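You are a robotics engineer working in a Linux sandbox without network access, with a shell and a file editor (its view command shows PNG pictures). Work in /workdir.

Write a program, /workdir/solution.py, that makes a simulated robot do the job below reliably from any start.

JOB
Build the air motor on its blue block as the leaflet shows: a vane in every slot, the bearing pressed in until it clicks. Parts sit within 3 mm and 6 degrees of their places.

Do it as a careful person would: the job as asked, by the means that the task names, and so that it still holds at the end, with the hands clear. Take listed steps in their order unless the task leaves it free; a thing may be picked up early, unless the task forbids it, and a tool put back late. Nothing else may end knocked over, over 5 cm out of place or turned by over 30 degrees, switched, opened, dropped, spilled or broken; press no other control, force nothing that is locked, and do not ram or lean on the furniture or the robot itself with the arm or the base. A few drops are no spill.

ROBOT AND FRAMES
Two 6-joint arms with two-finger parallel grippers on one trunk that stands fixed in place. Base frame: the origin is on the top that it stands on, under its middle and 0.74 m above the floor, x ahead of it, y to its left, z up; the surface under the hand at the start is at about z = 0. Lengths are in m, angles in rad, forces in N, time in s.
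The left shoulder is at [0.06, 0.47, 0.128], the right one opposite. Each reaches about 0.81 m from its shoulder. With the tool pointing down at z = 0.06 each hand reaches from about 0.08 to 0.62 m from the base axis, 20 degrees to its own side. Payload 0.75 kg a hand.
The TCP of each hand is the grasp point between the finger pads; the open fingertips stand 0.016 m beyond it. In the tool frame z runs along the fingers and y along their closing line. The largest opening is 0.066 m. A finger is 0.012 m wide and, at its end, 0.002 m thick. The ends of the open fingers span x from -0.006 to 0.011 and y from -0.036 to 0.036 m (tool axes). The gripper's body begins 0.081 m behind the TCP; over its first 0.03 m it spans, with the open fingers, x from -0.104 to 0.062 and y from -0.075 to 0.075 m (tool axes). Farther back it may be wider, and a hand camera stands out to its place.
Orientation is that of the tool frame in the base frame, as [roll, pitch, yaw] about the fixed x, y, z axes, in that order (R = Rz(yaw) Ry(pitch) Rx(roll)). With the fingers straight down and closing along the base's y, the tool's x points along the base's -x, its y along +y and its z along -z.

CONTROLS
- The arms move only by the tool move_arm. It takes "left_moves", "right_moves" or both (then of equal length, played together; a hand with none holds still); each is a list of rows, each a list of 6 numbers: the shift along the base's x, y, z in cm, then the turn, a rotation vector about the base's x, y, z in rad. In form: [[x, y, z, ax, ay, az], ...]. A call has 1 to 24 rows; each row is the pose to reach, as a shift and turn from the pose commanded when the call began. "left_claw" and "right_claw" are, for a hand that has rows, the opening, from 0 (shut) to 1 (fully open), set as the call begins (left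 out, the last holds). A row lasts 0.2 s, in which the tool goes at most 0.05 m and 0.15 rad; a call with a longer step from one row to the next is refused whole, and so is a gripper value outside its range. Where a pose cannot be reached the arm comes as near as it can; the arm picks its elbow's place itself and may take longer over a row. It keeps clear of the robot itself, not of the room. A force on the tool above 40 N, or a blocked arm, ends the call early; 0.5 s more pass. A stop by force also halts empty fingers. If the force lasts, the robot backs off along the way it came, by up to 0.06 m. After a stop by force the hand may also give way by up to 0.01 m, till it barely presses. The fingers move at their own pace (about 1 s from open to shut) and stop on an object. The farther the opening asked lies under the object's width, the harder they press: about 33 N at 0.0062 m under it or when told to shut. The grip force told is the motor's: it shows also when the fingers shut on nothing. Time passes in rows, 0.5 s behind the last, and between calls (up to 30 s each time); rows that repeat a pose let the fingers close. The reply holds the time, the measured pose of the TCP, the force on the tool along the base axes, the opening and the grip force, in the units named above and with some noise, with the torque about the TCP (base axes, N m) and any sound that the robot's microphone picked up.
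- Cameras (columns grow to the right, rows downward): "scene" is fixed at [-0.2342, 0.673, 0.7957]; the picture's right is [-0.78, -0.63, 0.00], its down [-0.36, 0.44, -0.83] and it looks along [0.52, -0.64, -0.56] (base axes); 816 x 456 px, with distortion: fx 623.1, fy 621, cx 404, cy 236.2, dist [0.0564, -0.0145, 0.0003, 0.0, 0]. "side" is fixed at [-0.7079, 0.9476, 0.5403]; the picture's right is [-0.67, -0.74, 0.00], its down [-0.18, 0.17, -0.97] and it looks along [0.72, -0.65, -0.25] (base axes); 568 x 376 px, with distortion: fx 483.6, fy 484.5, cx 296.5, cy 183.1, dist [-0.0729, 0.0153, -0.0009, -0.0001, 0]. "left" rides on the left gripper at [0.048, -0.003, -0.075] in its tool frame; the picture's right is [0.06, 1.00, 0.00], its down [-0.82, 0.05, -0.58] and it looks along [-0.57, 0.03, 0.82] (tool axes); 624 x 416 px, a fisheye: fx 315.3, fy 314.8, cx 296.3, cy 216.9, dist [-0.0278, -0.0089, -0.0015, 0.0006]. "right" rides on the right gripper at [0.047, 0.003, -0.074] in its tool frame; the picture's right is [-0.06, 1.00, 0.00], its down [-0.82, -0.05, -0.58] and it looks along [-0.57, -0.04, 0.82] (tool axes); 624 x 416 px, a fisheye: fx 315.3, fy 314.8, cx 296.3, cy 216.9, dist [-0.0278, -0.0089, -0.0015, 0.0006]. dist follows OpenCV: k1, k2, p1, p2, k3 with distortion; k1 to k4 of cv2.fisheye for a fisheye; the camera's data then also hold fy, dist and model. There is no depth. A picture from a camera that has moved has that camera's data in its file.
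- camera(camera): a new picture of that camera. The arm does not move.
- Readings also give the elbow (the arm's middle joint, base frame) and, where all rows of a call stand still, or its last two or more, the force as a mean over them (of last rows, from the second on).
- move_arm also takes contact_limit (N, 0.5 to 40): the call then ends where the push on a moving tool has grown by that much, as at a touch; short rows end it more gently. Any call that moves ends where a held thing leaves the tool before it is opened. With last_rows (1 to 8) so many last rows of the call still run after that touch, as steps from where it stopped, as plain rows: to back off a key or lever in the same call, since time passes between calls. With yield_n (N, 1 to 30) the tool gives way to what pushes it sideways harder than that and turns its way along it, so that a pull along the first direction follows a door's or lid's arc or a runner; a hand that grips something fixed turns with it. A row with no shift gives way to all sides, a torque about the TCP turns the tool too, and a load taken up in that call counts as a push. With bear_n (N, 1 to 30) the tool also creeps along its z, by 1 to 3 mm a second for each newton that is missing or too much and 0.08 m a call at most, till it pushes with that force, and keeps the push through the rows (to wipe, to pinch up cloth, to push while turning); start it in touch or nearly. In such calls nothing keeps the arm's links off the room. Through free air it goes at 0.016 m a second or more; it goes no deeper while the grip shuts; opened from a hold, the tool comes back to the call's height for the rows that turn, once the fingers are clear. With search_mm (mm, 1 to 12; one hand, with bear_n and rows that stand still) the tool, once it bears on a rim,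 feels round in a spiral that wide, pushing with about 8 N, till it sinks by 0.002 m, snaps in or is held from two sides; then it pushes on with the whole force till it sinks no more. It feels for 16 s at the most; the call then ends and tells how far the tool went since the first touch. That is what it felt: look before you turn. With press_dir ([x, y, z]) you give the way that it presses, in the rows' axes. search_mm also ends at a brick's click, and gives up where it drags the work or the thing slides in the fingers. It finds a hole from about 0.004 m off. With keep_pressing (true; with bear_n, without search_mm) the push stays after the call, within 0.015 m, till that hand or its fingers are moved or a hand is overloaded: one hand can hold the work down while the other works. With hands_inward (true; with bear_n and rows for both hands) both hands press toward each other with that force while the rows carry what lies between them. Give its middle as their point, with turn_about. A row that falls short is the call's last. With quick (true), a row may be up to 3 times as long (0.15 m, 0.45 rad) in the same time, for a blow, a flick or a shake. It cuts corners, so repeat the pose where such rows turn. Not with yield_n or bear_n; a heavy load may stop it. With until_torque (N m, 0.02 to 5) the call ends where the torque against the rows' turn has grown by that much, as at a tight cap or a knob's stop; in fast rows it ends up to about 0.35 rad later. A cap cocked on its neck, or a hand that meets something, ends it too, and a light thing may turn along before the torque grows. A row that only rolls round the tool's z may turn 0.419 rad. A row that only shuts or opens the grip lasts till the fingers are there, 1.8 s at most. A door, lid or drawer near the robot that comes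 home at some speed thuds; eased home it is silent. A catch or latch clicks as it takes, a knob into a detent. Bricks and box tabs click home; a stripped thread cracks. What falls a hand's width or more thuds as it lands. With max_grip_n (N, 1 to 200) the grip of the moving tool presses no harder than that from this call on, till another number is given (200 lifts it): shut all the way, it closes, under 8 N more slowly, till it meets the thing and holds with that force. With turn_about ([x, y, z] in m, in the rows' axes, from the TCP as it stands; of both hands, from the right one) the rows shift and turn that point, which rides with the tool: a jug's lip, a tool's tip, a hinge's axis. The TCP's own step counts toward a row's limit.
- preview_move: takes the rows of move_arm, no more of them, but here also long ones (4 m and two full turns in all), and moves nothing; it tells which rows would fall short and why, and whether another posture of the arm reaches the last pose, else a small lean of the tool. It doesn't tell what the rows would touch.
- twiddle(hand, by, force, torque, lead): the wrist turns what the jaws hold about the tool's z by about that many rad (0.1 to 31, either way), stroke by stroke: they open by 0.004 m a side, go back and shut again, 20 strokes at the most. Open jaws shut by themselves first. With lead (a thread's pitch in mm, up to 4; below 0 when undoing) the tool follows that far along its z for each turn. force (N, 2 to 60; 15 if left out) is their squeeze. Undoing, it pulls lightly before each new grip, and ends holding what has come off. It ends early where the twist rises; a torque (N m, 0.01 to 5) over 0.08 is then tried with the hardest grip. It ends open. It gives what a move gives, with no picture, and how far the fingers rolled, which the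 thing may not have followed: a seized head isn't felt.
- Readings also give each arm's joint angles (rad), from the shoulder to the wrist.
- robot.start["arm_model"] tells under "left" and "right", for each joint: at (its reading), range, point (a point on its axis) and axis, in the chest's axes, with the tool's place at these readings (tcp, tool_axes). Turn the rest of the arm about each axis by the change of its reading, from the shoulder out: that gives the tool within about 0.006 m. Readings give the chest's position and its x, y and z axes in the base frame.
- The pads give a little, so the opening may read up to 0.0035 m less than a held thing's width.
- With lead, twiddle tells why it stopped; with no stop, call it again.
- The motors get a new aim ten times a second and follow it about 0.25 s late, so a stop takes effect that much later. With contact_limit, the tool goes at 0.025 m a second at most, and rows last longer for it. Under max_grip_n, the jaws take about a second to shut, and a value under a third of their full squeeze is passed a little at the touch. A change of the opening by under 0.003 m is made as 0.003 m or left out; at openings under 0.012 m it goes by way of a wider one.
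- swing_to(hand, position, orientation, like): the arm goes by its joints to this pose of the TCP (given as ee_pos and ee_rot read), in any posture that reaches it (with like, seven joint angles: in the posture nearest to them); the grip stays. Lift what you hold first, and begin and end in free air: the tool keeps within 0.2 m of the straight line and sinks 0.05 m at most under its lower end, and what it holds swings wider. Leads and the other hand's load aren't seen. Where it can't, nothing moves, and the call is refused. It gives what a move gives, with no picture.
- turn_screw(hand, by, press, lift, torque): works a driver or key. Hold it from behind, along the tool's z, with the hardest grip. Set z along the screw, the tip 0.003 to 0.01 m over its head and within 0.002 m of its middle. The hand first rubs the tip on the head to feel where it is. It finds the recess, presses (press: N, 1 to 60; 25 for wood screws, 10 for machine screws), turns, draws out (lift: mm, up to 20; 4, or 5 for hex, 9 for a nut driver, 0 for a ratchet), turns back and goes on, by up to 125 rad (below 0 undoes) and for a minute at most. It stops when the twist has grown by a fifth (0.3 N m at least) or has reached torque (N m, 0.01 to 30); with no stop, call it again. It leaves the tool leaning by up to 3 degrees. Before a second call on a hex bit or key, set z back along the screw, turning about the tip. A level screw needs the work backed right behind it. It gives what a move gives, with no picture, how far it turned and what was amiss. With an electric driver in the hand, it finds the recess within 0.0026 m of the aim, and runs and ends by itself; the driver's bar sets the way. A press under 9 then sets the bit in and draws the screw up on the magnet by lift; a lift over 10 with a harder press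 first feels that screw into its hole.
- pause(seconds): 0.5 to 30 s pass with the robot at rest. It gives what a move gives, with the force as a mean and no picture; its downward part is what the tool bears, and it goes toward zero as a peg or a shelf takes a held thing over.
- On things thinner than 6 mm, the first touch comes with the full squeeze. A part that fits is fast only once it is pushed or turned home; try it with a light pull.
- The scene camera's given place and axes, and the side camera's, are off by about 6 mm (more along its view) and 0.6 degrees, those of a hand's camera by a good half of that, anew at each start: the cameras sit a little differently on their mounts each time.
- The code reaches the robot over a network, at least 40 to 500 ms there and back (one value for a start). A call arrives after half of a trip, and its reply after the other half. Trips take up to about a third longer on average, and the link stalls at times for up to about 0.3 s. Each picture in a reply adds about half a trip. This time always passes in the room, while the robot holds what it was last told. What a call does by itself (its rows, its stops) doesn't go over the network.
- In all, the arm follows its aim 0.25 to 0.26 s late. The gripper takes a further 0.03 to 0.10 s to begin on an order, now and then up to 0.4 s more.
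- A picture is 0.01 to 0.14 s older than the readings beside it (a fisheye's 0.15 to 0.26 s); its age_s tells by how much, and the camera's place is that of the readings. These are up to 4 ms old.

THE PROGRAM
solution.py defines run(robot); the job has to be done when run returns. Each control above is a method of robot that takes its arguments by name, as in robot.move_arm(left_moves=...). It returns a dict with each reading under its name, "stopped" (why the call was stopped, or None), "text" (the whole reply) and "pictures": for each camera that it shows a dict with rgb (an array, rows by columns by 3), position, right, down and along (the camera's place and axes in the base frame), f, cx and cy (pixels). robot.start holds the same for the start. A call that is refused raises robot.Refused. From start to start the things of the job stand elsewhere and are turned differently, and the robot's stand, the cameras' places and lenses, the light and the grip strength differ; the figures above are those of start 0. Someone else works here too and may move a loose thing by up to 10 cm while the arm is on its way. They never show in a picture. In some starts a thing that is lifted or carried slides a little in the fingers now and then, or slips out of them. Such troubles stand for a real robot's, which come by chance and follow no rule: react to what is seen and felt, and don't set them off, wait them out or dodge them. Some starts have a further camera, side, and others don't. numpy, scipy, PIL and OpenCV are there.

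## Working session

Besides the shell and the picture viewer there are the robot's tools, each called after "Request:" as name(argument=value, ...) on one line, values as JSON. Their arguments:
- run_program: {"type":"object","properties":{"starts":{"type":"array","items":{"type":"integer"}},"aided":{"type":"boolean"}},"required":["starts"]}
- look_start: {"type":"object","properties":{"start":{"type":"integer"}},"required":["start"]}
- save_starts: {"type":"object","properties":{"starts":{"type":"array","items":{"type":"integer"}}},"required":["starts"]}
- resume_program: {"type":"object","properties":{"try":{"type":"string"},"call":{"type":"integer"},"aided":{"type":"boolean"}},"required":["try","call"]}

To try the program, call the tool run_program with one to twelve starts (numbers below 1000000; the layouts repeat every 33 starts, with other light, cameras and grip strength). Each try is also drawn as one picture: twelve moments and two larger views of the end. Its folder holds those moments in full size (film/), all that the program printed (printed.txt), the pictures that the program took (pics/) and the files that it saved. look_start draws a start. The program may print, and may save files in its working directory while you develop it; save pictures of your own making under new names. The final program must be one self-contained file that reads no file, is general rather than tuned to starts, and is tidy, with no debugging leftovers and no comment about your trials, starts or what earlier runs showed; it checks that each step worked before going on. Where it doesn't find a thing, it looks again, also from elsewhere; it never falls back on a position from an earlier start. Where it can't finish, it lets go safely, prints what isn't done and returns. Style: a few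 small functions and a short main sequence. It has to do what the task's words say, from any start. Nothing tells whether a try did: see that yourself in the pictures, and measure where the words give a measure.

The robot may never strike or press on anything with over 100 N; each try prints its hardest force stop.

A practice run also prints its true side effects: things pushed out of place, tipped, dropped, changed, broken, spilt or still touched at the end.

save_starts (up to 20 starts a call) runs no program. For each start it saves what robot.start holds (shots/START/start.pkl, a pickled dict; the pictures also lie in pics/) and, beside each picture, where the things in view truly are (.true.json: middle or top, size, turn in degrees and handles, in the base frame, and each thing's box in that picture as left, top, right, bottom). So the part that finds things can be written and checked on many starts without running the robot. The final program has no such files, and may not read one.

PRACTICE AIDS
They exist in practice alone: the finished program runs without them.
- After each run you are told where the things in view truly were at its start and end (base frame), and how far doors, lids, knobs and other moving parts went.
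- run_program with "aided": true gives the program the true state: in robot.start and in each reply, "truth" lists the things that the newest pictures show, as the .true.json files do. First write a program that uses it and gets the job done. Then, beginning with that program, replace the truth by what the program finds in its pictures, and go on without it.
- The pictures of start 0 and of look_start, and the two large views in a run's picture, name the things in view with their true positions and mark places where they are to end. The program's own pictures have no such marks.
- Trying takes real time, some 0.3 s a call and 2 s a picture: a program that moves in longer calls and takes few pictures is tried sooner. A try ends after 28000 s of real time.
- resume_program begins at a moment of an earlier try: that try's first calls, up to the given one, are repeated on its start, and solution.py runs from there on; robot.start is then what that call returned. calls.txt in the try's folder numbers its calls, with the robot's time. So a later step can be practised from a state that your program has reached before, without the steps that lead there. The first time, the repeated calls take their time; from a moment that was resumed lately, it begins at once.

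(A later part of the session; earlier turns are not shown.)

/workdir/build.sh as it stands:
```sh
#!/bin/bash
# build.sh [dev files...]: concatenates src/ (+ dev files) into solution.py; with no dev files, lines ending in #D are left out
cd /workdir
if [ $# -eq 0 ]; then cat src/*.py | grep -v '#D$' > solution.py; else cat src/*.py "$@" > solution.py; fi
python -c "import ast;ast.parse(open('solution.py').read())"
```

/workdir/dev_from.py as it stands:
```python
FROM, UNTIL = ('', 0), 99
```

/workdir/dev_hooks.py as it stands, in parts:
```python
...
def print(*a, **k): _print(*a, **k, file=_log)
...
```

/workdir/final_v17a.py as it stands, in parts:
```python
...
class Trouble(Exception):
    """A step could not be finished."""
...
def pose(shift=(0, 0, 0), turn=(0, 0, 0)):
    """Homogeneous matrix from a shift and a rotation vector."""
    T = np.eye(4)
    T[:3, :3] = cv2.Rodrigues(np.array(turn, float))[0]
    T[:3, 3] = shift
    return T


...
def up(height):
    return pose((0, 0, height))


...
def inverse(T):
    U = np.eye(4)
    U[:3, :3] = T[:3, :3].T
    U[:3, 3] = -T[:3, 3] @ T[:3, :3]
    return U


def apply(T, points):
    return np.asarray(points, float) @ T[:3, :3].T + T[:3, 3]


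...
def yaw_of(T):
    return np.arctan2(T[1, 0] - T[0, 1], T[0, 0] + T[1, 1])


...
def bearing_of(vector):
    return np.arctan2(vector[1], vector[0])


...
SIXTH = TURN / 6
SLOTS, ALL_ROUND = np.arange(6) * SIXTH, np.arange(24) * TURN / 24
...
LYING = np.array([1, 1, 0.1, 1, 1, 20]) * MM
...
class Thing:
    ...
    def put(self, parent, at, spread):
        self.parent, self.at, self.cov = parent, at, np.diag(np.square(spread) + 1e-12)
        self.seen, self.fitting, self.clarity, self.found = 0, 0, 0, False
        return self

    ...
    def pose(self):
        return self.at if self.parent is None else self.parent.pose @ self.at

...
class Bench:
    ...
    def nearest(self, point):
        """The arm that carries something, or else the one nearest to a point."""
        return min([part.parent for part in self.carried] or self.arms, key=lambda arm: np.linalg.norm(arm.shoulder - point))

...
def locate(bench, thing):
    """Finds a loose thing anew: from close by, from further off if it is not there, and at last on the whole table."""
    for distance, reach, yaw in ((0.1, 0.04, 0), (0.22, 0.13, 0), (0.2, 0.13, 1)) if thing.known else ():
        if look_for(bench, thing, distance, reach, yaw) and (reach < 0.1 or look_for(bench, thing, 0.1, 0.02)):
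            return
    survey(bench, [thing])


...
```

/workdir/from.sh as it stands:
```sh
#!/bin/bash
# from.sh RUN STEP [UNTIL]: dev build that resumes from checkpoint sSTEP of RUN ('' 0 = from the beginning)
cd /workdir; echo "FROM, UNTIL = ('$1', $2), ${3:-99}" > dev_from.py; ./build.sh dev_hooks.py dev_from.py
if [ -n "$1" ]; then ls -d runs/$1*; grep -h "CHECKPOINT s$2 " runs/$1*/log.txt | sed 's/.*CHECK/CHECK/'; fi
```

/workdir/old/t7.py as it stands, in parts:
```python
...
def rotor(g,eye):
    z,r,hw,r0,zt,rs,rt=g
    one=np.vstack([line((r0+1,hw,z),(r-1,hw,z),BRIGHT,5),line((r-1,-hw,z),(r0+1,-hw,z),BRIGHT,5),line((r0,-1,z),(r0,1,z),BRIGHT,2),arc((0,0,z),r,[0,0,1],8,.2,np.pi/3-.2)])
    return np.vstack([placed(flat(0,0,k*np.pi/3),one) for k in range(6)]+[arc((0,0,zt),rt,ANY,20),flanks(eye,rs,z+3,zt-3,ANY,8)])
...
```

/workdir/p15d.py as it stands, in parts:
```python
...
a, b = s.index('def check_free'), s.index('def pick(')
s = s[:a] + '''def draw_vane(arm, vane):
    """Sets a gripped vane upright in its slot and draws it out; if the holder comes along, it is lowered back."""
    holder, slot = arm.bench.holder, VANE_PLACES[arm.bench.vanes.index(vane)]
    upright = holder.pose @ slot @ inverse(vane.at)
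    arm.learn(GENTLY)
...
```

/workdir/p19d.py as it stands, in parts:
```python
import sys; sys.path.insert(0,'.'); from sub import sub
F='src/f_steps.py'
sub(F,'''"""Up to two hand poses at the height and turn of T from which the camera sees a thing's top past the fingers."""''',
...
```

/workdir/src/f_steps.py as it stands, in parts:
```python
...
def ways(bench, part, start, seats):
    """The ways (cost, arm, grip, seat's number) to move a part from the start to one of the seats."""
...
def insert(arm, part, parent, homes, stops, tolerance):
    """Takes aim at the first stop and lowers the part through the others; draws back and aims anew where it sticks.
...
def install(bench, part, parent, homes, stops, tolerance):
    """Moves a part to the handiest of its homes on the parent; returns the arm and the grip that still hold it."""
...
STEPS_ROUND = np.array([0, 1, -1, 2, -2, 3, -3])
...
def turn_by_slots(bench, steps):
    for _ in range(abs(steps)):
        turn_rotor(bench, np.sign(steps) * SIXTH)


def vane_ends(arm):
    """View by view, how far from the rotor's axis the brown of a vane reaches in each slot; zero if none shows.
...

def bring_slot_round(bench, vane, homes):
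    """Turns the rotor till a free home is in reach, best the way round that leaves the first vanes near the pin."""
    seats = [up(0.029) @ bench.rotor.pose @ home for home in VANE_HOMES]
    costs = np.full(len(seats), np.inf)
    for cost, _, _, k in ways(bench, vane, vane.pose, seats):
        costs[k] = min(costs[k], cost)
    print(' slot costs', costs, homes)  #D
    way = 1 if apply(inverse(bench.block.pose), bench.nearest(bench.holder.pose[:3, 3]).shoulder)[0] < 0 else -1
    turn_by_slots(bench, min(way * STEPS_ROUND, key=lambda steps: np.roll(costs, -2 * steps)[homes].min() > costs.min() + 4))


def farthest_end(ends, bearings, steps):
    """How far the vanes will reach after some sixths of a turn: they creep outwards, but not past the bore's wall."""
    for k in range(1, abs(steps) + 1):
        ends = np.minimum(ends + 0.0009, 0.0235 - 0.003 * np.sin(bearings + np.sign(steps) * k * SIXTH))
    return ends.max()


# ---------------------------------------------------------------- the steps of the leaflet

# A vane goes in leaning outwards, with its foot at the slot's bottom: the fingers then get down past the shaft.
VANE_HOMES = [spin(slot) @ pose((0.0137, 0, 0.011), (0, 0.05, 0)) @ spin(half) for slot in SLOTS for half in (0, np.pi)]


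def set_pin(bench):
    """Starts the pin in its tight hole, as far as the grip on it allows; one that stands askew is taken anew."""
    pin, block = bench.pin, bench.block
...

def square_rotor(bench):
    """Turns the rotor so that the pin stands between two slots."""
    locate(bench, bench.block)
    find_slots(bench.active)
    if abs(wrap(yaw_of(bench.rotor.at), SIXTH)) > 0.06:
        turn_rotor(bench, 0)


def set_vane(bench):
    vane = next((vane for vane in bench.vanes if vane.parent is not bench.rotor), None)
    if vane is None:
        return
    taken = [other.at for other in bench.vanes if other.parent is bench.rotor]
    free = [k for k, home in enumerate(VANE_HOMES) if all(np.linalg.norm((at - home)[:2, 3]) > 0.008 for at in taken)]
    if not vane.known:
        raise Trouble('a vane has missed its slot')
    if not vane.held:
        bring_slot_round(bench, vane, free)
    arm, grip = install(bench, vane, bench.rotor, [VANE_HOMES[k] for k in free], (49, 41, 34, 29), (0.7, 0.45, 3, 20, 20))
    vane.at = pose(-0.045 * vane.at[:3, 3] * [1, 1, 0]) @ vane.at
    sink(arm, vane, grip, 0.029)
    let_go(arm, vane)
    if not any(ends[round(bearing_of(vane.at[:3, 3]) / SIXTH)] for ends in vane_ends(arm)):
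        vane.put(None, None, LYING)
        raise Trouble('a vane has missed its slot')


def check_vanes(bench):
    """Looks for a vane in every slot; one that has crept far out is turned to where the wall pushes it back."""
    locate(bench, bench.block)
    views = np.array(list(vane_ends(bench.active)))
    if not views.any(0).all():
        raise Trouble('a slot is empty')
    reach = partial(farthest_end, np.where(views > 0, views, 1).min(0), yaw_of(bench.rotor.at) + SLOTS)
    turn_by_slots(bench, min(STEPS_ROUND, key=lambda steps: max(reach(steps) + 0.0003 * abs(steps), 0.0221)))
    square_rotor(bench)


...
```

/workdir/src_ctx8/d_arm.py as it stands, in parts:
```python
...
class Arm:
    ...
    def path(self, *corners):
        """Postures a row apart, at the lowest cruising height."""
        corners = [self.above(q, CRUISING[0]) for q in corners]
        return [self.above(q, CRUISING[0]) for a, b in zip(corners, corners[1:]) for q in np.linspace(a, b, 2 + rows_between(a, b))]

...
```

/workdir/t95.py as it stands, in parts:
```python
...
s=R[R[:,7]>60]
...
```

```bash
cd /workdir; cat t95.py; cat > t106.py <<'E'
import glob,re,sys,numpy as np
rows=[]
for d in sorted(sum([glob.glob('runs/'+a+'*') for a in sys.argv[1:]],[])):
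    L=re.sub(r'np.float64\(([^)]*)\)',r'\1',open(d+'/log.txt').read()); prev=[]
    for st in L.split('STEP ')[1:]:
        if not st.startswith('set_vane'): continue
        e=re.findall(r' ends .*(\[\(.*\)\])',st); ry=re.findall(r' rotor yaw .*(\[\(.*\)\])\]',st); s=re.findall(r' sunk \[([^\]]*)\] (\S+) (\S+) (\S+) (\[.*\])',st); b=re.findall(r' before (.*)',st)
        lo=re.findall(r'lower vane 29.0 \[([^\]]*)\] (\S+) .*true \[([^\]]*)\] tilt (\d+)',st); pl=re.findall(r'plan vane (\w+) \S+ lean (\S+)',st)
        if not e or not s: continue
        now=[r for z,r,t in eval(e[0]) if z<54]
        if ry: prev=[r for z,r,t in eval(ry[-1]) if z<54]
        if len(now)==len(prev)+1: rows.append((round(sum(now)-sum(prev),1),d[-12:-9]+d[-3:],'slot',int(s[-1][2]),'half',abs(float(s[-1][1]))%6.2>2,'lean',pl[-1][1],'sunk',np.round(np.array(s[-1][0].split(),float),1)[:3].tolist(),b[-1:] ,'tilt',lo[-1][3] if lo else ''))
        prev=now
for r in sorted(rows):
    if abs(r[3])>60: print(*r)
E
python t106.py 087 088
```

```text
import glob,re,numpy as np
np.set_printoptions(precision=2,suppress=True,linewidth=180)
R=[];names=[]
for d in sorted(glob.glob('runs/'+__import__('sys').argv[1]+'*')):
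    try: L=open(d+'/log.txt').read()
    except: continue
    L=re.sub(r'np.float64\(([^)]*)\)',r'\1',L)
    prev=[]
    for seg in L.split('STEP ')[1:]:
        if not seg.startswith('set_vane'): continue
        m=re.search(r'sunk \[([^\]]*)\] (\S+) (\S+) (\S+)',seg)
        if not m: continue
        rad=lambda l:[float(x) for x in re.findall(r'\(5[123], ([\d.]+), \d+\)',l)]
        t=[l for l in seg[:m.start()].split('\n') if 'rotor yaw' in l]
        if t: prev=rad(t[-1])
        e=[l for l in seg[m.end():].split('\n') if ' ends' in l]
        if not e: continue
        now=rad(e[0]); rest=list(now)
        if len(now)==len(prev)+1:
            from itertools import combinations
            k=min(range(len(now)),key=lambda k:np.abs(np.array(sorted(now[:k]+now[k+1:]))-sorted(prev)).sum())
            lean=float(re.findall(r'plan vane \S+ \S+ lean (\S+)',seg)[-1])
            lo=re.findall(r'lower vane 29.0 .*true \[([^\]]*)\] tilt (\d+)',seg)
            R.append([now[k],*np.array(m[1].split(),float),abs(np.cos(float(m[2])))*np.sign(np.cos(float(m[2]))),abs(float(m[3])),lean,float(lo[-1][1]) if lo else 0]); names.append(d[5:])
        prev=now
R=np.array(R); np.save('land.npy',R)
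print(len(R),'cols r dx dy h tilt yaw half bearing lean truetilt')
for lo,hi in ((0,60),(60,120),(120,181)):
    s=R[(R[:,7]>=lo)&(R[:,7]<hi)]; print(lo,len(s),np.percentile(s[:,0],[5,25,50,75,90,100]))
s=R[R[:,7]>60]
for c,n in ((3,'h'),(8,'lean'),(6,'half'),(9,'tilt'),(1,'dx')):
    v=s[:,c]*(s[:,6] if c==1 else 1); q=np.unique(np.percentile(v,[0,25,50,75,100]))
    print(n,[(round(a,1),int(m.sum()),round(s[m,0].mean(),1),round((s[m,0]>16).mean(),2)) for a,b in zip(q,list(q[1:])+[99]) for m in [(v>=a)&(v<b)] if m.sum()>2].__repr__().replace('np.float64',''))
for r,n in zip(R,names):
    if r[0]>16.2: print(n,r)
12.5 087295 slot 151 half False lean 0.15 sunk [-0.0, 1.1, 10.9] ['[(62, 14.6, 2)]'] tilt 2
12.6 087293 slot 90 half True lean 0.15 sunk [0.7, 0.4, 12.2] ['[(62, 13.9, 2)]'] tilt 2
12.7 088299 slot -91 half True lean 0.15 sunk [0.7, 0.1, 11.4] [] tilt 2
13.0 087292 slot -92 half True lean 0.15 sunk [-0.0, -0.1, 13.1] ['[(66, 15.0, 4)]'] tilt 4
13.0 088231 slot 150 half False lean 0.15 sunk [0.2, 0.2, 16.4] [] tilt 4
13.0 088283 slot 152 half False lean 0.9 sunk [-0.4, 0.2, 30.7] [] tilt 2
13.0 088300 slot -87 half False lean 0.15 sunk [0.1, 0.7, 18.6] [] tilt 3
13.0 088301 slot -91 half True lean 0.15 sunk [1.0, -0.1, 11.9] [] tilt 2
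13.3 087294 slot 89 half False lean 0.45 sunk [-0.5, 0.4, 24.5] ['[(77, 14.3, 3)]'] tilt 4
13.3 087295 slot -148 half True lean 0.15 sunk [-0.3, -0.3, 23.6] ['[(76, 14.3, 4)]'] tilt 4
13.4 088275 slot -151 half False lean 0.15 sunk [0.2, -0.5, 21.2] [] tilt 3
13.4 088297 slot -150 half True lean 0.15 sunk [0.9, 0.4, 10.8] [] tilt 2
13.6 087288 slot 151 half True lean 0.15 sunk [1.0, -0.5, 11.0] ['[(64, 14.4, 3)]'] tilt 2
13.6 087289 slot -90 half True lean 0.15 sunk [-0.1, 0.4, 9.3] ['[(61, 15.8, 2)]'] tilt 2
13.6 087290 slot -151 half True lean 0.15 sunk [0.5, 0.1, 11.4] ['[(64, 15.8, 2)]'] tilt 2
13.6 088298 slot -91 half False lean 0.15 sunk [-0.9, -0.1, 11.9] [] tilt 2
13.7 087284 slot -150 half True lean 0.15 sunk [0.6, 0.3, 10.9] ['[(61, 14.1, 2)]'] tilt 2
13.7 087284 slot -90 half False lean 0.15 sunk [0.4, 0.5, 12.0] ['[(64, 14.4, 4)]'] tilt 4
13.8 088297 slot 151 half False lean 0.15 sunk [-0.2, 0.1, 15.5] [] tilt 4
13.9 087291 slot 92 half False lean 0.6 sunk [0.2, -0.0, 27.7] ['[(79, 13.0, 0)]'] tilt 4
13.9 087292 slot 147 half False lean 0.15 sunk [-1.1, -0.2, 12.9] ['[(64, 14.4, 2)]'] tilt 2
13.9 087296 slot 150 half True lean 0.15 sunk [-0.4, 0.1, 11.6] ['[(62, 16.2, 1)]'] tilt 1
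13.9 088231 slot -149 half True lean 0.15 sunk [1.0, 0.8, 10.8] [] tilt 2
13.9 088283 slot -149 half False lean 0.15 sunk [-0.8, -0.6, 15.2] [] tilt 2
13.9 088291 slot -91 half True lean 0.3 sunk [1.4, 0.0, 12.8] [] tilt 2
14.0 087283 slot -90 half False lean 0.3 sunk [-1.4, -1.1, 11.6] ['[(64, 14.0, 2)]'] tilt 2
14.0 087289 slot -151 half True lean 0.15 sunk [-0.7, -0.9, 12.6] ['[(65, 16.2, 2)]'] tilt 2
14.0 087293 slot -150 half False lean 0.3 sunk [0.0, 0.4, 24.9] ['[(77, 14.6, 4)]'] tilt 4
14.0 088231 slot 90 half True lean 0.15 sunk [0.3, -0.2, 12.0] [] tilt 2
14.0 088238 slot -148 half False lean 0.15 sunk [-0.0, 0.8, 13.4] [] tilt 2
14.0 088275 slot 88 half True lean 0.15 sunk [1.0, 0.5, 11.3] [] tilt 2
14.0 088297 slot -91 half True lean 0.15 sunk [1.4, -0.0, 11.5] [] tilt 2
14.0 088297 slot 91 half True lean 0.15 sunk [1.3, 0.5, 13.3] [] tilt 2
14.0 088300 slot 91 half True lean 0.15 sunk [1.2, -0.1, 12.5] [] tilt 2
14.1 087290 slot -92 half False lean 0.15 sunk [-0.5, 0.3, 16.1] ['[(69, 14.1, 2)]'] tilt 2
14.1 087290 slot 89 half True lean 0.15 sunk [0.3, -0.3, 14.0] ['[(64, 15.1, 2)]'] tilt 2
14.1 087296 slot 90 half True lean 0.15 sunk [0.2, 0.3, 12.3] ['[(65, 15.1, 2)]'] tilt 2
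14.1 088301 slot 151 half True lean 0.15 sunk [0.1, 0.5, 12.0] [] tilt 2
14.2 087284 slot 90 half False lean 0.15 sunk [-0.7, -0.3, 10.2] ['[(63, 15.0, 2)]'] tilt 2
14.2 087296 slot -149 half True lean 0.15 sunk [0.2, -0.3, 11.6] ['[(64, 15.6, 2)]'] tilt 2
14.2 088298 slot 91 half True lean 0.15 sunk [-0.3, -0.4, 21.1] [] tilt 3
14.2 088301 slot -151 half False lean 0.15 sunk [-0.2, -0.2, 13.7] [] tilt 4
14.3 087290 slot 151 half True lean 0.15 sunk [0.7, 0.7, 12.0] ['[(63, 15.2, 2)]'] tilt 2
14.3 088287 slot -92 half False lean 0.3 sunk [-0.9, 0.8, 11.6] [] tilt 2
14.3 088299 slot -151 half True lean 0.15 sunk [1.1, 0.0, 12.5] [] tilt 1
14.4 087283 slot 152 half False lean 0.9 sunk [-0.2, -0.2, 29.9] ['[(82, 12.5, 2)]'] tilt 2
14.4 088238 slot 91 half True lean 0.15 sunk [0.1, -0.6, 12.0] [] tilt 1
14.4 088275 slot 148 half True lean 0.15 sunk [0.5, 0.5, 11.5] [] tilt 2
14.4 088300 slot 151 half True lean 0.15 sunk [1.3, 0.3, 11.8] [] tilt 2
14.5 088275 slot -90 half False lean 0.15 sunk [-0.2, 0.4, 17.8] [] tilt 4
14.5 088301 slot 92 half True lean 0.15 sunk [0.8, 0.3, 12.1] [] tilt 2
14.6 087293 slot -90 half True lean 0.15 sunk [0.1, -0.4, 13.7] ['[(66, 15.5, 2)]'] tilt 2
14.6 087294 slot -151 half True lean 0.3 sunk [0.2, 0.3, 13.2] ['[(62, 15.5, 2)]'] tilt 2
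14.6 087294 slot -92 half False lean 0.3 sunk [-0.4, 0.2, 11.1] ['[(63, 15.5, 2)]'] tilt 2
14.8 087291 slot -89 half True lean 0.3 sunk [-1.0, -0.3, 10.8] ['[(63, 15.3, 2)]'] tilt 2
14.8 088238 slot -87 half True lean 0.15 sunk [-0.4, -0.3, 17.2] [] tilt 4
14.8 088238 slot 151 half False lean 0.15 sunk [0.0, -0.5, 11.0] [] tilt 2
14.9 087295 slot 91 half False lean 0.15 sunk [-0.7, 0.2, 10.5] ['[(63, 14.9, 2)]'] tilt 2
15.0 088287 slot -151 half False lean 0.45 sunk [0.0, -0.2, 12.5] [] tilt 1
15.0 088291 slot 89 half False lean 0.6 sunk [-0.2, 0.2, 28.9] [] tilt 4
15.1 087295 slot -91 half False lean 0.15 sunk [-0.8, 0.4, 10.5] ['[(63, 14.1, 2)]'] tilt 2
15.1 088298 slot 151 half False lean 0.15 sunk [0.0, 0.4, 9.4] [] tilt 2
15.1 088299 slot 91 half True lean 0.15 sunk [0.2, -0.3, 12.0] [] tilt 2
15.2 087288 slot -149 half True lean 0.15 sunk [0.3, -0.5, 12.9] ['[(65, 16.2, 2)]'] tilt 2
15.6 087294 slot 151 half False lean 0.45 sunk [-0.7, 0.3, 25.1] ['[(77, 15.6, 4)]'] tilt 4
15.6 088231 slot -90 half True lean 0.15 sunk [-0.2, 0.0, 12.2] [] tilt 2
15.6 088299 slot 149 half True lean 0.15 sunk [0.8, 0.3, 10.3] [] tilt 2
15.7 087292 slot -153 half False lean 0.15 sunk [0.2, 0.8, 12.0] ['[(62, 14.8, 2)]'] tilt 2
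16.0 087292 slot 88 half True lean 0.15 sunk [-0.4, -0.2, 12.1] ['[(63, 16.0, 2)]'] tilt 2
16.1 087283 slot -149 half False lean 0.15 sunk [0.1, -0.7, 13.7] ['[(62, 16.6, 1)]'] tilt 2
16.1 087288 slot -88 half True lean 0.15 sunk [0.5, 0.4, 13.4] ['[(64, 15.1, 1)]'] tilt 1
16.1 087289 slot 150 half False lean 0.45 sunk [-0.1, 0.4, 26.5] ['[(79, 14.1, 4)]'] tilt 4
16.1 087296 slot -90 half True lean 0.15 sunk [0.5, 0.9, 12.2] ['[(62, 15.1, 2)]'] tilt 1
16.3 087293 slot 149 half False lean 0.3 sunk [-0.2, -0.3, 23.3] ['[(75, 14.9, 3)]'] tilt 4
16.3 088291 slot 89 half False lean 0.6 sunk [-1.0, 0.3, 23.7] [] tilt 4
16.5 088291 slot 95 half False lean 0.6 sunk [-1.4, -0.3, 25.3] [] tilt 3
16.6 087289 slot 89 half False lean 0.45 sunk [-0.0, -0.4, 29.3] ['[(82, 13.0, 4)]'] tilt 4
17.0 087288 slot 94 half True lean 0.15 sunk [1.0, -0.4, 12.6] ['[(65, 14.0, 1)]'] tilt 1
17.0 088283 slot -90 half False lean 0.3 sunk [-0.0, 0.0, 11.4] [] tilt 2
17.0 088287 slot 89 half True lean 0.45 sunk [0.4, -0.4, 24.4] [] tilt 4
18.6 088287 slot 151 half True lean 0.6 sunk [-0.2, -0.6, 29.4] [] tilt 4
19.2 088300 slot -147 half False lean 0.15 sunk [-0.1, 0.0, 17.7] [] tilt 3
19.3 088298 slot -148 half False lean 0.15 sunk [-0.7, -0.3, 15.7] [] tilt 4
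19.7 087284 slot 149 half True lean 0.15 sunk [0.8, -0.3, 13.4] ['[(65, 15.2, 2)]'] tilt 2
```

```bash
cd /workdir; python t106.py 087 088 | awk '{print $1}' > /tmp/land.txt; cat > t107.py <<'E'
import numpy as np
rng=np.random.default_rng(1); land=np.loadtxt('/tmp/land.txt'); land=np.where(land>=17,21,land); S=np.pi/3
def far(e,b,st,wall):
    for k in range(1,abs(st)+1): e=np.minimum(e+.9,wall-3*np.cos(b+np.sign(st)*k*S))
    return np.nanmax(e)
def trial(order,now,wall=18,thr=16.6,trig=17,bias=-.5):
    r=np.full(6,np.nan); b=(np.arange(6)+.5)*S; turns=0; off=rng.normal(0,.3)
    lim=lambda b:17.2-2.6*np.cos(b)+off*np.sin(b)
    def fix():
        nonlocal r,b,turns
        m=r+rng.normal(bias,.6,6); st=min([0,1,-1,2,-2,3,-3],key=lambda s:max(far(m,b,s,wall)+.3*abs(s),thr))
        for k in range(abs(st)): b=b+np.sign(st)*S; r=np.minimum(r+rng.normal(.9,.35,6),lim(b)); turns+=1
    pref=rng.uniform(0,2*np.pi)
    for v in range(6):
        free=np.where(np.isnan(r))[0]; k=free[np.argmin(order*np.cos(b[free]).round(2)*10+np.cos(b[free]-pref))]
        r[k]=min(rng.choice(land),lim(b)[k])
        if now and v<5 and r[k]+rng.normal(-.4,.7)>trig: fix()
    fix(); return r.max(),turns
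for a in (dict(order=0,now=0),dict(order=0,now=0,bias=0),dict(order=0,now=0,wall=17.3),dict(order=0,now=1),dict(order=1,now=1),dict(order=1,now=1,trig=16.3),dict(order=1,now=1,trig=16.3,bias=0),dict(order=1,now=1,trig=17.5),dict(order=1,now=1,trig=16.3,wall=17.3),dict(order=1,now=1,trig=17,thr=17.2),dict(order=0,now=1,trig=16.3)):
    R=np.array([trial(**a) for _ in range(4000)]); print(a,[(R[:,0]>t).mean().round(3).item() for t in (17,17.3,17.5,18)],R[:,1].mean().round(2))
E
python t107.py
```

```text
{'order': 0, 'now': 0} [0.125, 0.067, 0.042, 0.014] 0.43
{'order': 0, 'now': 0, 'bias': 0} [0.114, 0.059, 0.033, 0.012] 0.48
{'order': 0, 'now': 0, 'wall': 17.3} [0.13, 0.067, 0.036, 0.011] 0.43
{'order': 0, 'now': 1} [0.09, 0.043, 0.024, 0.006] 0.51
{'order': 1, 'now': 1} [0.068, 0.03, 0.014, 0.004] 0.58
{'order': 1, 'now': 1, 'trig': 16.3} [0.06, 0.021, 0.01, 0.001] 0.59
{'order': 1, 'now': 1, 'trig': 16.3, 'bias': 0} [0.05, 0.023, 0.01, 0.002] 0.75
{'order': 1, 'now': 1, 'trig': 17.5} [0.072, 0.03, 0.011, 0.003] 0.56
{'order': 1, 'now': 1, 'trig': 16.3, 'wall': 17.3} [0.061, 0.024, 0.012, 0.002] 0.58
{'order': 1, 'now': 1, 'trig': 17, 'thr': 17.2} [0.096, 0.042, 0.016, 0.002] 0.44
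{'order': 0, 'now': 1, 'trig': 16.3} [0.082, 0.036, 0.021, 0.004] 0.52
```

```bash
cd /workdir; cat > t108.py <<'E'
import glob,re,sys,numpy as np
E={'min':[],'med':[],'max':[]}
for d in sorted(sum([glob.glob('runs/'+a+'*') for a in sys.argv[1:]],[])):
    try: L=re.sub(r'np.float64\(([^)]*)\)',r'\1',open(d+'/log.txt').read())
    except: continue
    for st in L.split('STEP ')[1:]:
        if not st.startswith('check_vanes'): continue
        e=re.findall(r' ends \[([^\]]*)\] \S+ (\[\(.*\)\])',st)[:3]
        V=np.array([x[0].split() for x in e],float); V[V<0]=np.nan; t=sorted(r for z,r,_ in max((eval(x[1]) for x in e),key=len))
        if len(t)==6:
            for k,f in (('min',np.nanmin),('med',np.nanmedian),('max',np.nanmax)): E[k].append(np.sort(f(V,0))-t)
for k in E: e=np.array(E[k]); print(k,len(e),np.nanpercentile(e,[0,5,50,95,100]).round(1),'largest',np.nanpercentile(e[:,-1],[0,5,50,95,100]).round(1))
E
python t108.py 08 2>/dev/null;  python t108.py 088
```

```text
min 54 [-3.5 -1.3 -0.6  0.1  0.7] largest [-1.6 -1.3 -0.7  0.3  0.5]
med 54 [-1.7 -1.  -0.3  0.4  1.1] largest [-1.6 -1.2 -0.4  0.5  1.1]
max 54 [-1.3 -0.8 -0.1  0.6  1.7] largest [-1.3 -1.1 -0.2  0.9  1.7]
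min 11 [-3.5 -2.  -0.8 -0.1  0.5] largest [-1.3 -1.  -0.7  0.4  0.5]
med 11 [-1.7 -1.2 -0.3  0.3  1.1] largest [-1.3 -1.  -0.3  0.9  1.1]
max 11 [-1.3 -0.8 -0.2  0.9  1.7] largest [-1.3 -1.   0.1  1.4  1.7]
```

```bash
cd /workdir; cat > p19e.py <<'E'
import sys; sys.path.insert(0,'.'); from sub import sub
F='src/f_steps.py'
a=open(F).read(); i=a.index('def bring_slot_round'); j=a.index('def farthest_end')
open(F,'w').write(a[:i]+'''def next_homes(bench, vane, free):
    """Turns the rotor till a free home is in reach, best the way round that leaves the first vanes near the pin.

    Returns the homes in reach that are farthest from the pin: there a vane may land far out, and is best tucked in early.
    """
    seats = [up(0.029) @ bench.rotor.pose @ home for home in VANE_HOMES]
    costs = np.full(len(seats), np.inf)
    for cost, _, _, k in ways(bench, vane, vane.pose, seats):
        costs[k] = min(costs[k], cost)
    print(' slot costs', costs, free)  #D
    way = 1 if apply(inverse(bench.block.pose), bench.nearest(bench.holder.pose[:3, 3]).shoulder)[0] < 0 else -1
    for steps in way * STEPS_ROUND:
        handy = [k for k in free if np.roll(costs, -2 * steps)[k] < costs.min() + 4]
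        if handy:
            turn_by_slots(bench, steps)
            to_pin = {k: (bench.rotor.at @ VANE_HOMES[k])[1, 3] for k in handy}
            return [k for k in handy if to_pin[k] < min(to_pin.values()) + 0.005]
    return free


'''+a[j:])
sub(F,'''    return ends.max()

''','''    return ends.max()


def tuck_vanes(bench):
    """Turns a vane that lies far out to where the wall pushes it back; tells how many vanes there are."""
    ends = np.max(list(vane_ends(bench.active)), 0)
    reach = partial(farthest_end, ends, yaw_of(bench.rotor.at) + SLOTS)
    turn_by_slots(bench, min(STEPS_ROUND, key=lambda steps: max(reach(steps) + 0.0003 * abs(steps), 0.0222)))
    return np.count_nonzero(ends)

''')
sub(F,'''    if not vane.held:
        bring_slot_round(bench, vane, free)
    arm, grip = install(bench, vane, bench.rotor, [VANE_HOMES[k] for k in free], (49''','''    homes = [VANE_HOMES[k] for k in (free if vane.held else next_homes(bench, vane, free))]
    arm, grip = install(bench, vane, bench.rotor, homes, (49''')
sub(F,'''    if not any(ends[round(bearing_of(vane.at[:3, 3]) / SIXTH)] for ends in vane_ends(arm)):
        vane.put(None, None, LYING)
        raise Trouble('a vane has missed its slot')
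''','''    slot = round(bearing_of(vane.at[:3, 3]) / SIXTH)
    end = next((ends[slot] for ends in vane_ends(arm) if ends[slot]), 0)
    if not end:
        vane.put(None, None, LYING)
        raise Trouble('a vane has missed its slot')
    if end > 0.0218 and len(taken) < len(SLOTS) - 1:
        tuck_vanes(bench)
''')
a=open(F).read(); i=a.index('def check_vanes'); j=a.index('    square_rotor(bench)\n\n\ndef set_plate')
open(F,'w').write(a[:i]+'''def check_vanes(bench):
    locate(bench, bench.block)
    if tuck_vanes(bench) < len(SLOTS):
        raise Trouble('a slot is empty')
'''+a[j:])
E
python p19e.py; ./build.sh; awk 'length>125' solution.py; python -m pyflakes solution.py 2>&1 | head; cp final_v17a.py solution.py
for s in 291 297 298 301; do echo == $s; ./lg.sh 088_start$s 'guesses' 150 | grep -B4 AGAIN | cut -c1-150; done
```

```text
python3.13: No module named pyflakes
== 291
[114 c265] round [-0.05 -0.3 -0.85 5.86 0.16] [(121,107)]
 width 0.0114 33.2
 held 92 77 [-0.3 -0.13 0.12 6.64 -3.94] true [0 -0 -0] tilt 0
 peek rotor 92 70 [0.03 0.06 0.16 0.89 0.43] true [1 -2 -2] tilt 0
[118 c272] AGAIN
--
 settle vane [-2.9 -5.5 6.7 7.9 12.4] [(39,39),(13,8),(67,50),(84,66),(35,29)]
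 settle vane [-0.8 1.2 1.9 5.6 -4.4] [(39,39),(13,7),(70,52),(85,63),(25,24)]
 settle vane [-0.3 -0.6 0.1 2.4 2.9] [(39,39),(13,10),(71,49),(86,65),(23,22)]
[243 c579] lower vane 41.0 [0.7 -0.7 1.9 5.3 4.2] 6.8 [(39,39),(13,10),(71,46),(91,68),(18,17)] true [1 -8 -1] tilt 6
 AGAIN
== 297
[147 c331] holder stays 0.87
 held 38 36 [0.63 0.04 -0.04 14.54 -2.15] true [1 1 0] tilt 1
 peek vane 39 37 [0.05 -0.09 -0.06 2.33 -2.79] true [1 0 -1] tilt 2
 settle vane [0.6 -0.6 9.7 3.2 0.1] [(85,77),(13,6),(86,62),(70,58),(39,33)]
[152 c338] AGAIN
== 298
 width 0.0027 33.3
 held 40 40 [-0.01 -0.02 0.2 8.14 0.48] true [1 0 -1] tilt 1
 peek pin 40 39 [-0.2 -0.13 0.51 10.27 -0.52] true [1 -1 -1] tilt 1
 settle pin [-0.8 -0.2 8.7 5.8 1.2] [(89,83),(40,30)]
[46 c123] AGAIN
 peek pin 40 40 [-0 -0 -0.01 0.34 -0.13] true [2 -0 -2] tilt 1
 settle pin [-1.1 -0.8 9.5 4.5 -0.9] [(90,88),(40,30)]
[50 c130] AGAIN
== 301
[123 c301] round [-0.27 0.59 -0.81 1.38 -3.5] [(123,86)]
 width 0.0114 33.3
[125 c304] held 92 70 [-0.25 -0.07 -0.43 7 -17.03] true [13 -3 0] tilt 2
 peek rotor 92 68 [0.03 -0 0 0.78 2.38] true [9 -5 -2] tilt 1
[128 c309] AGAIN
--
 held 39 39 [0.45 -0.08 -0.05 11.29 -2.92] true [9 -2 -0] tilt 0
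 peek vane 39 39 [0.01 -0.01 0.05 0.6 -3.11] true [10 -4 -1] tilt 2
 settle vane [1.2 0.4 10.7 2.5 -12.6] [(85,76),(0,0),(78,61),(73,69),(39,27)]
 settle vane [0.7 -0.6 0.8 1.7 5.6] [(83,72),(0,0),(72,55),(59,52),(39,26)]
[199 c475] AGAIN
 peek vane 39 39 [-0.02 -0 0.05 0.86 -0.59] true [10 -5 -1] tilt 2
 settle vane [0.7 1 12.4 4.9 -0.1] [(85,76),(0,0),(78,62),(74,72),(39,33)]
[203 c482] AGAIN
```

```bash
cd /workdir; ./from.sh '' 0
```

```text
(no output)
```

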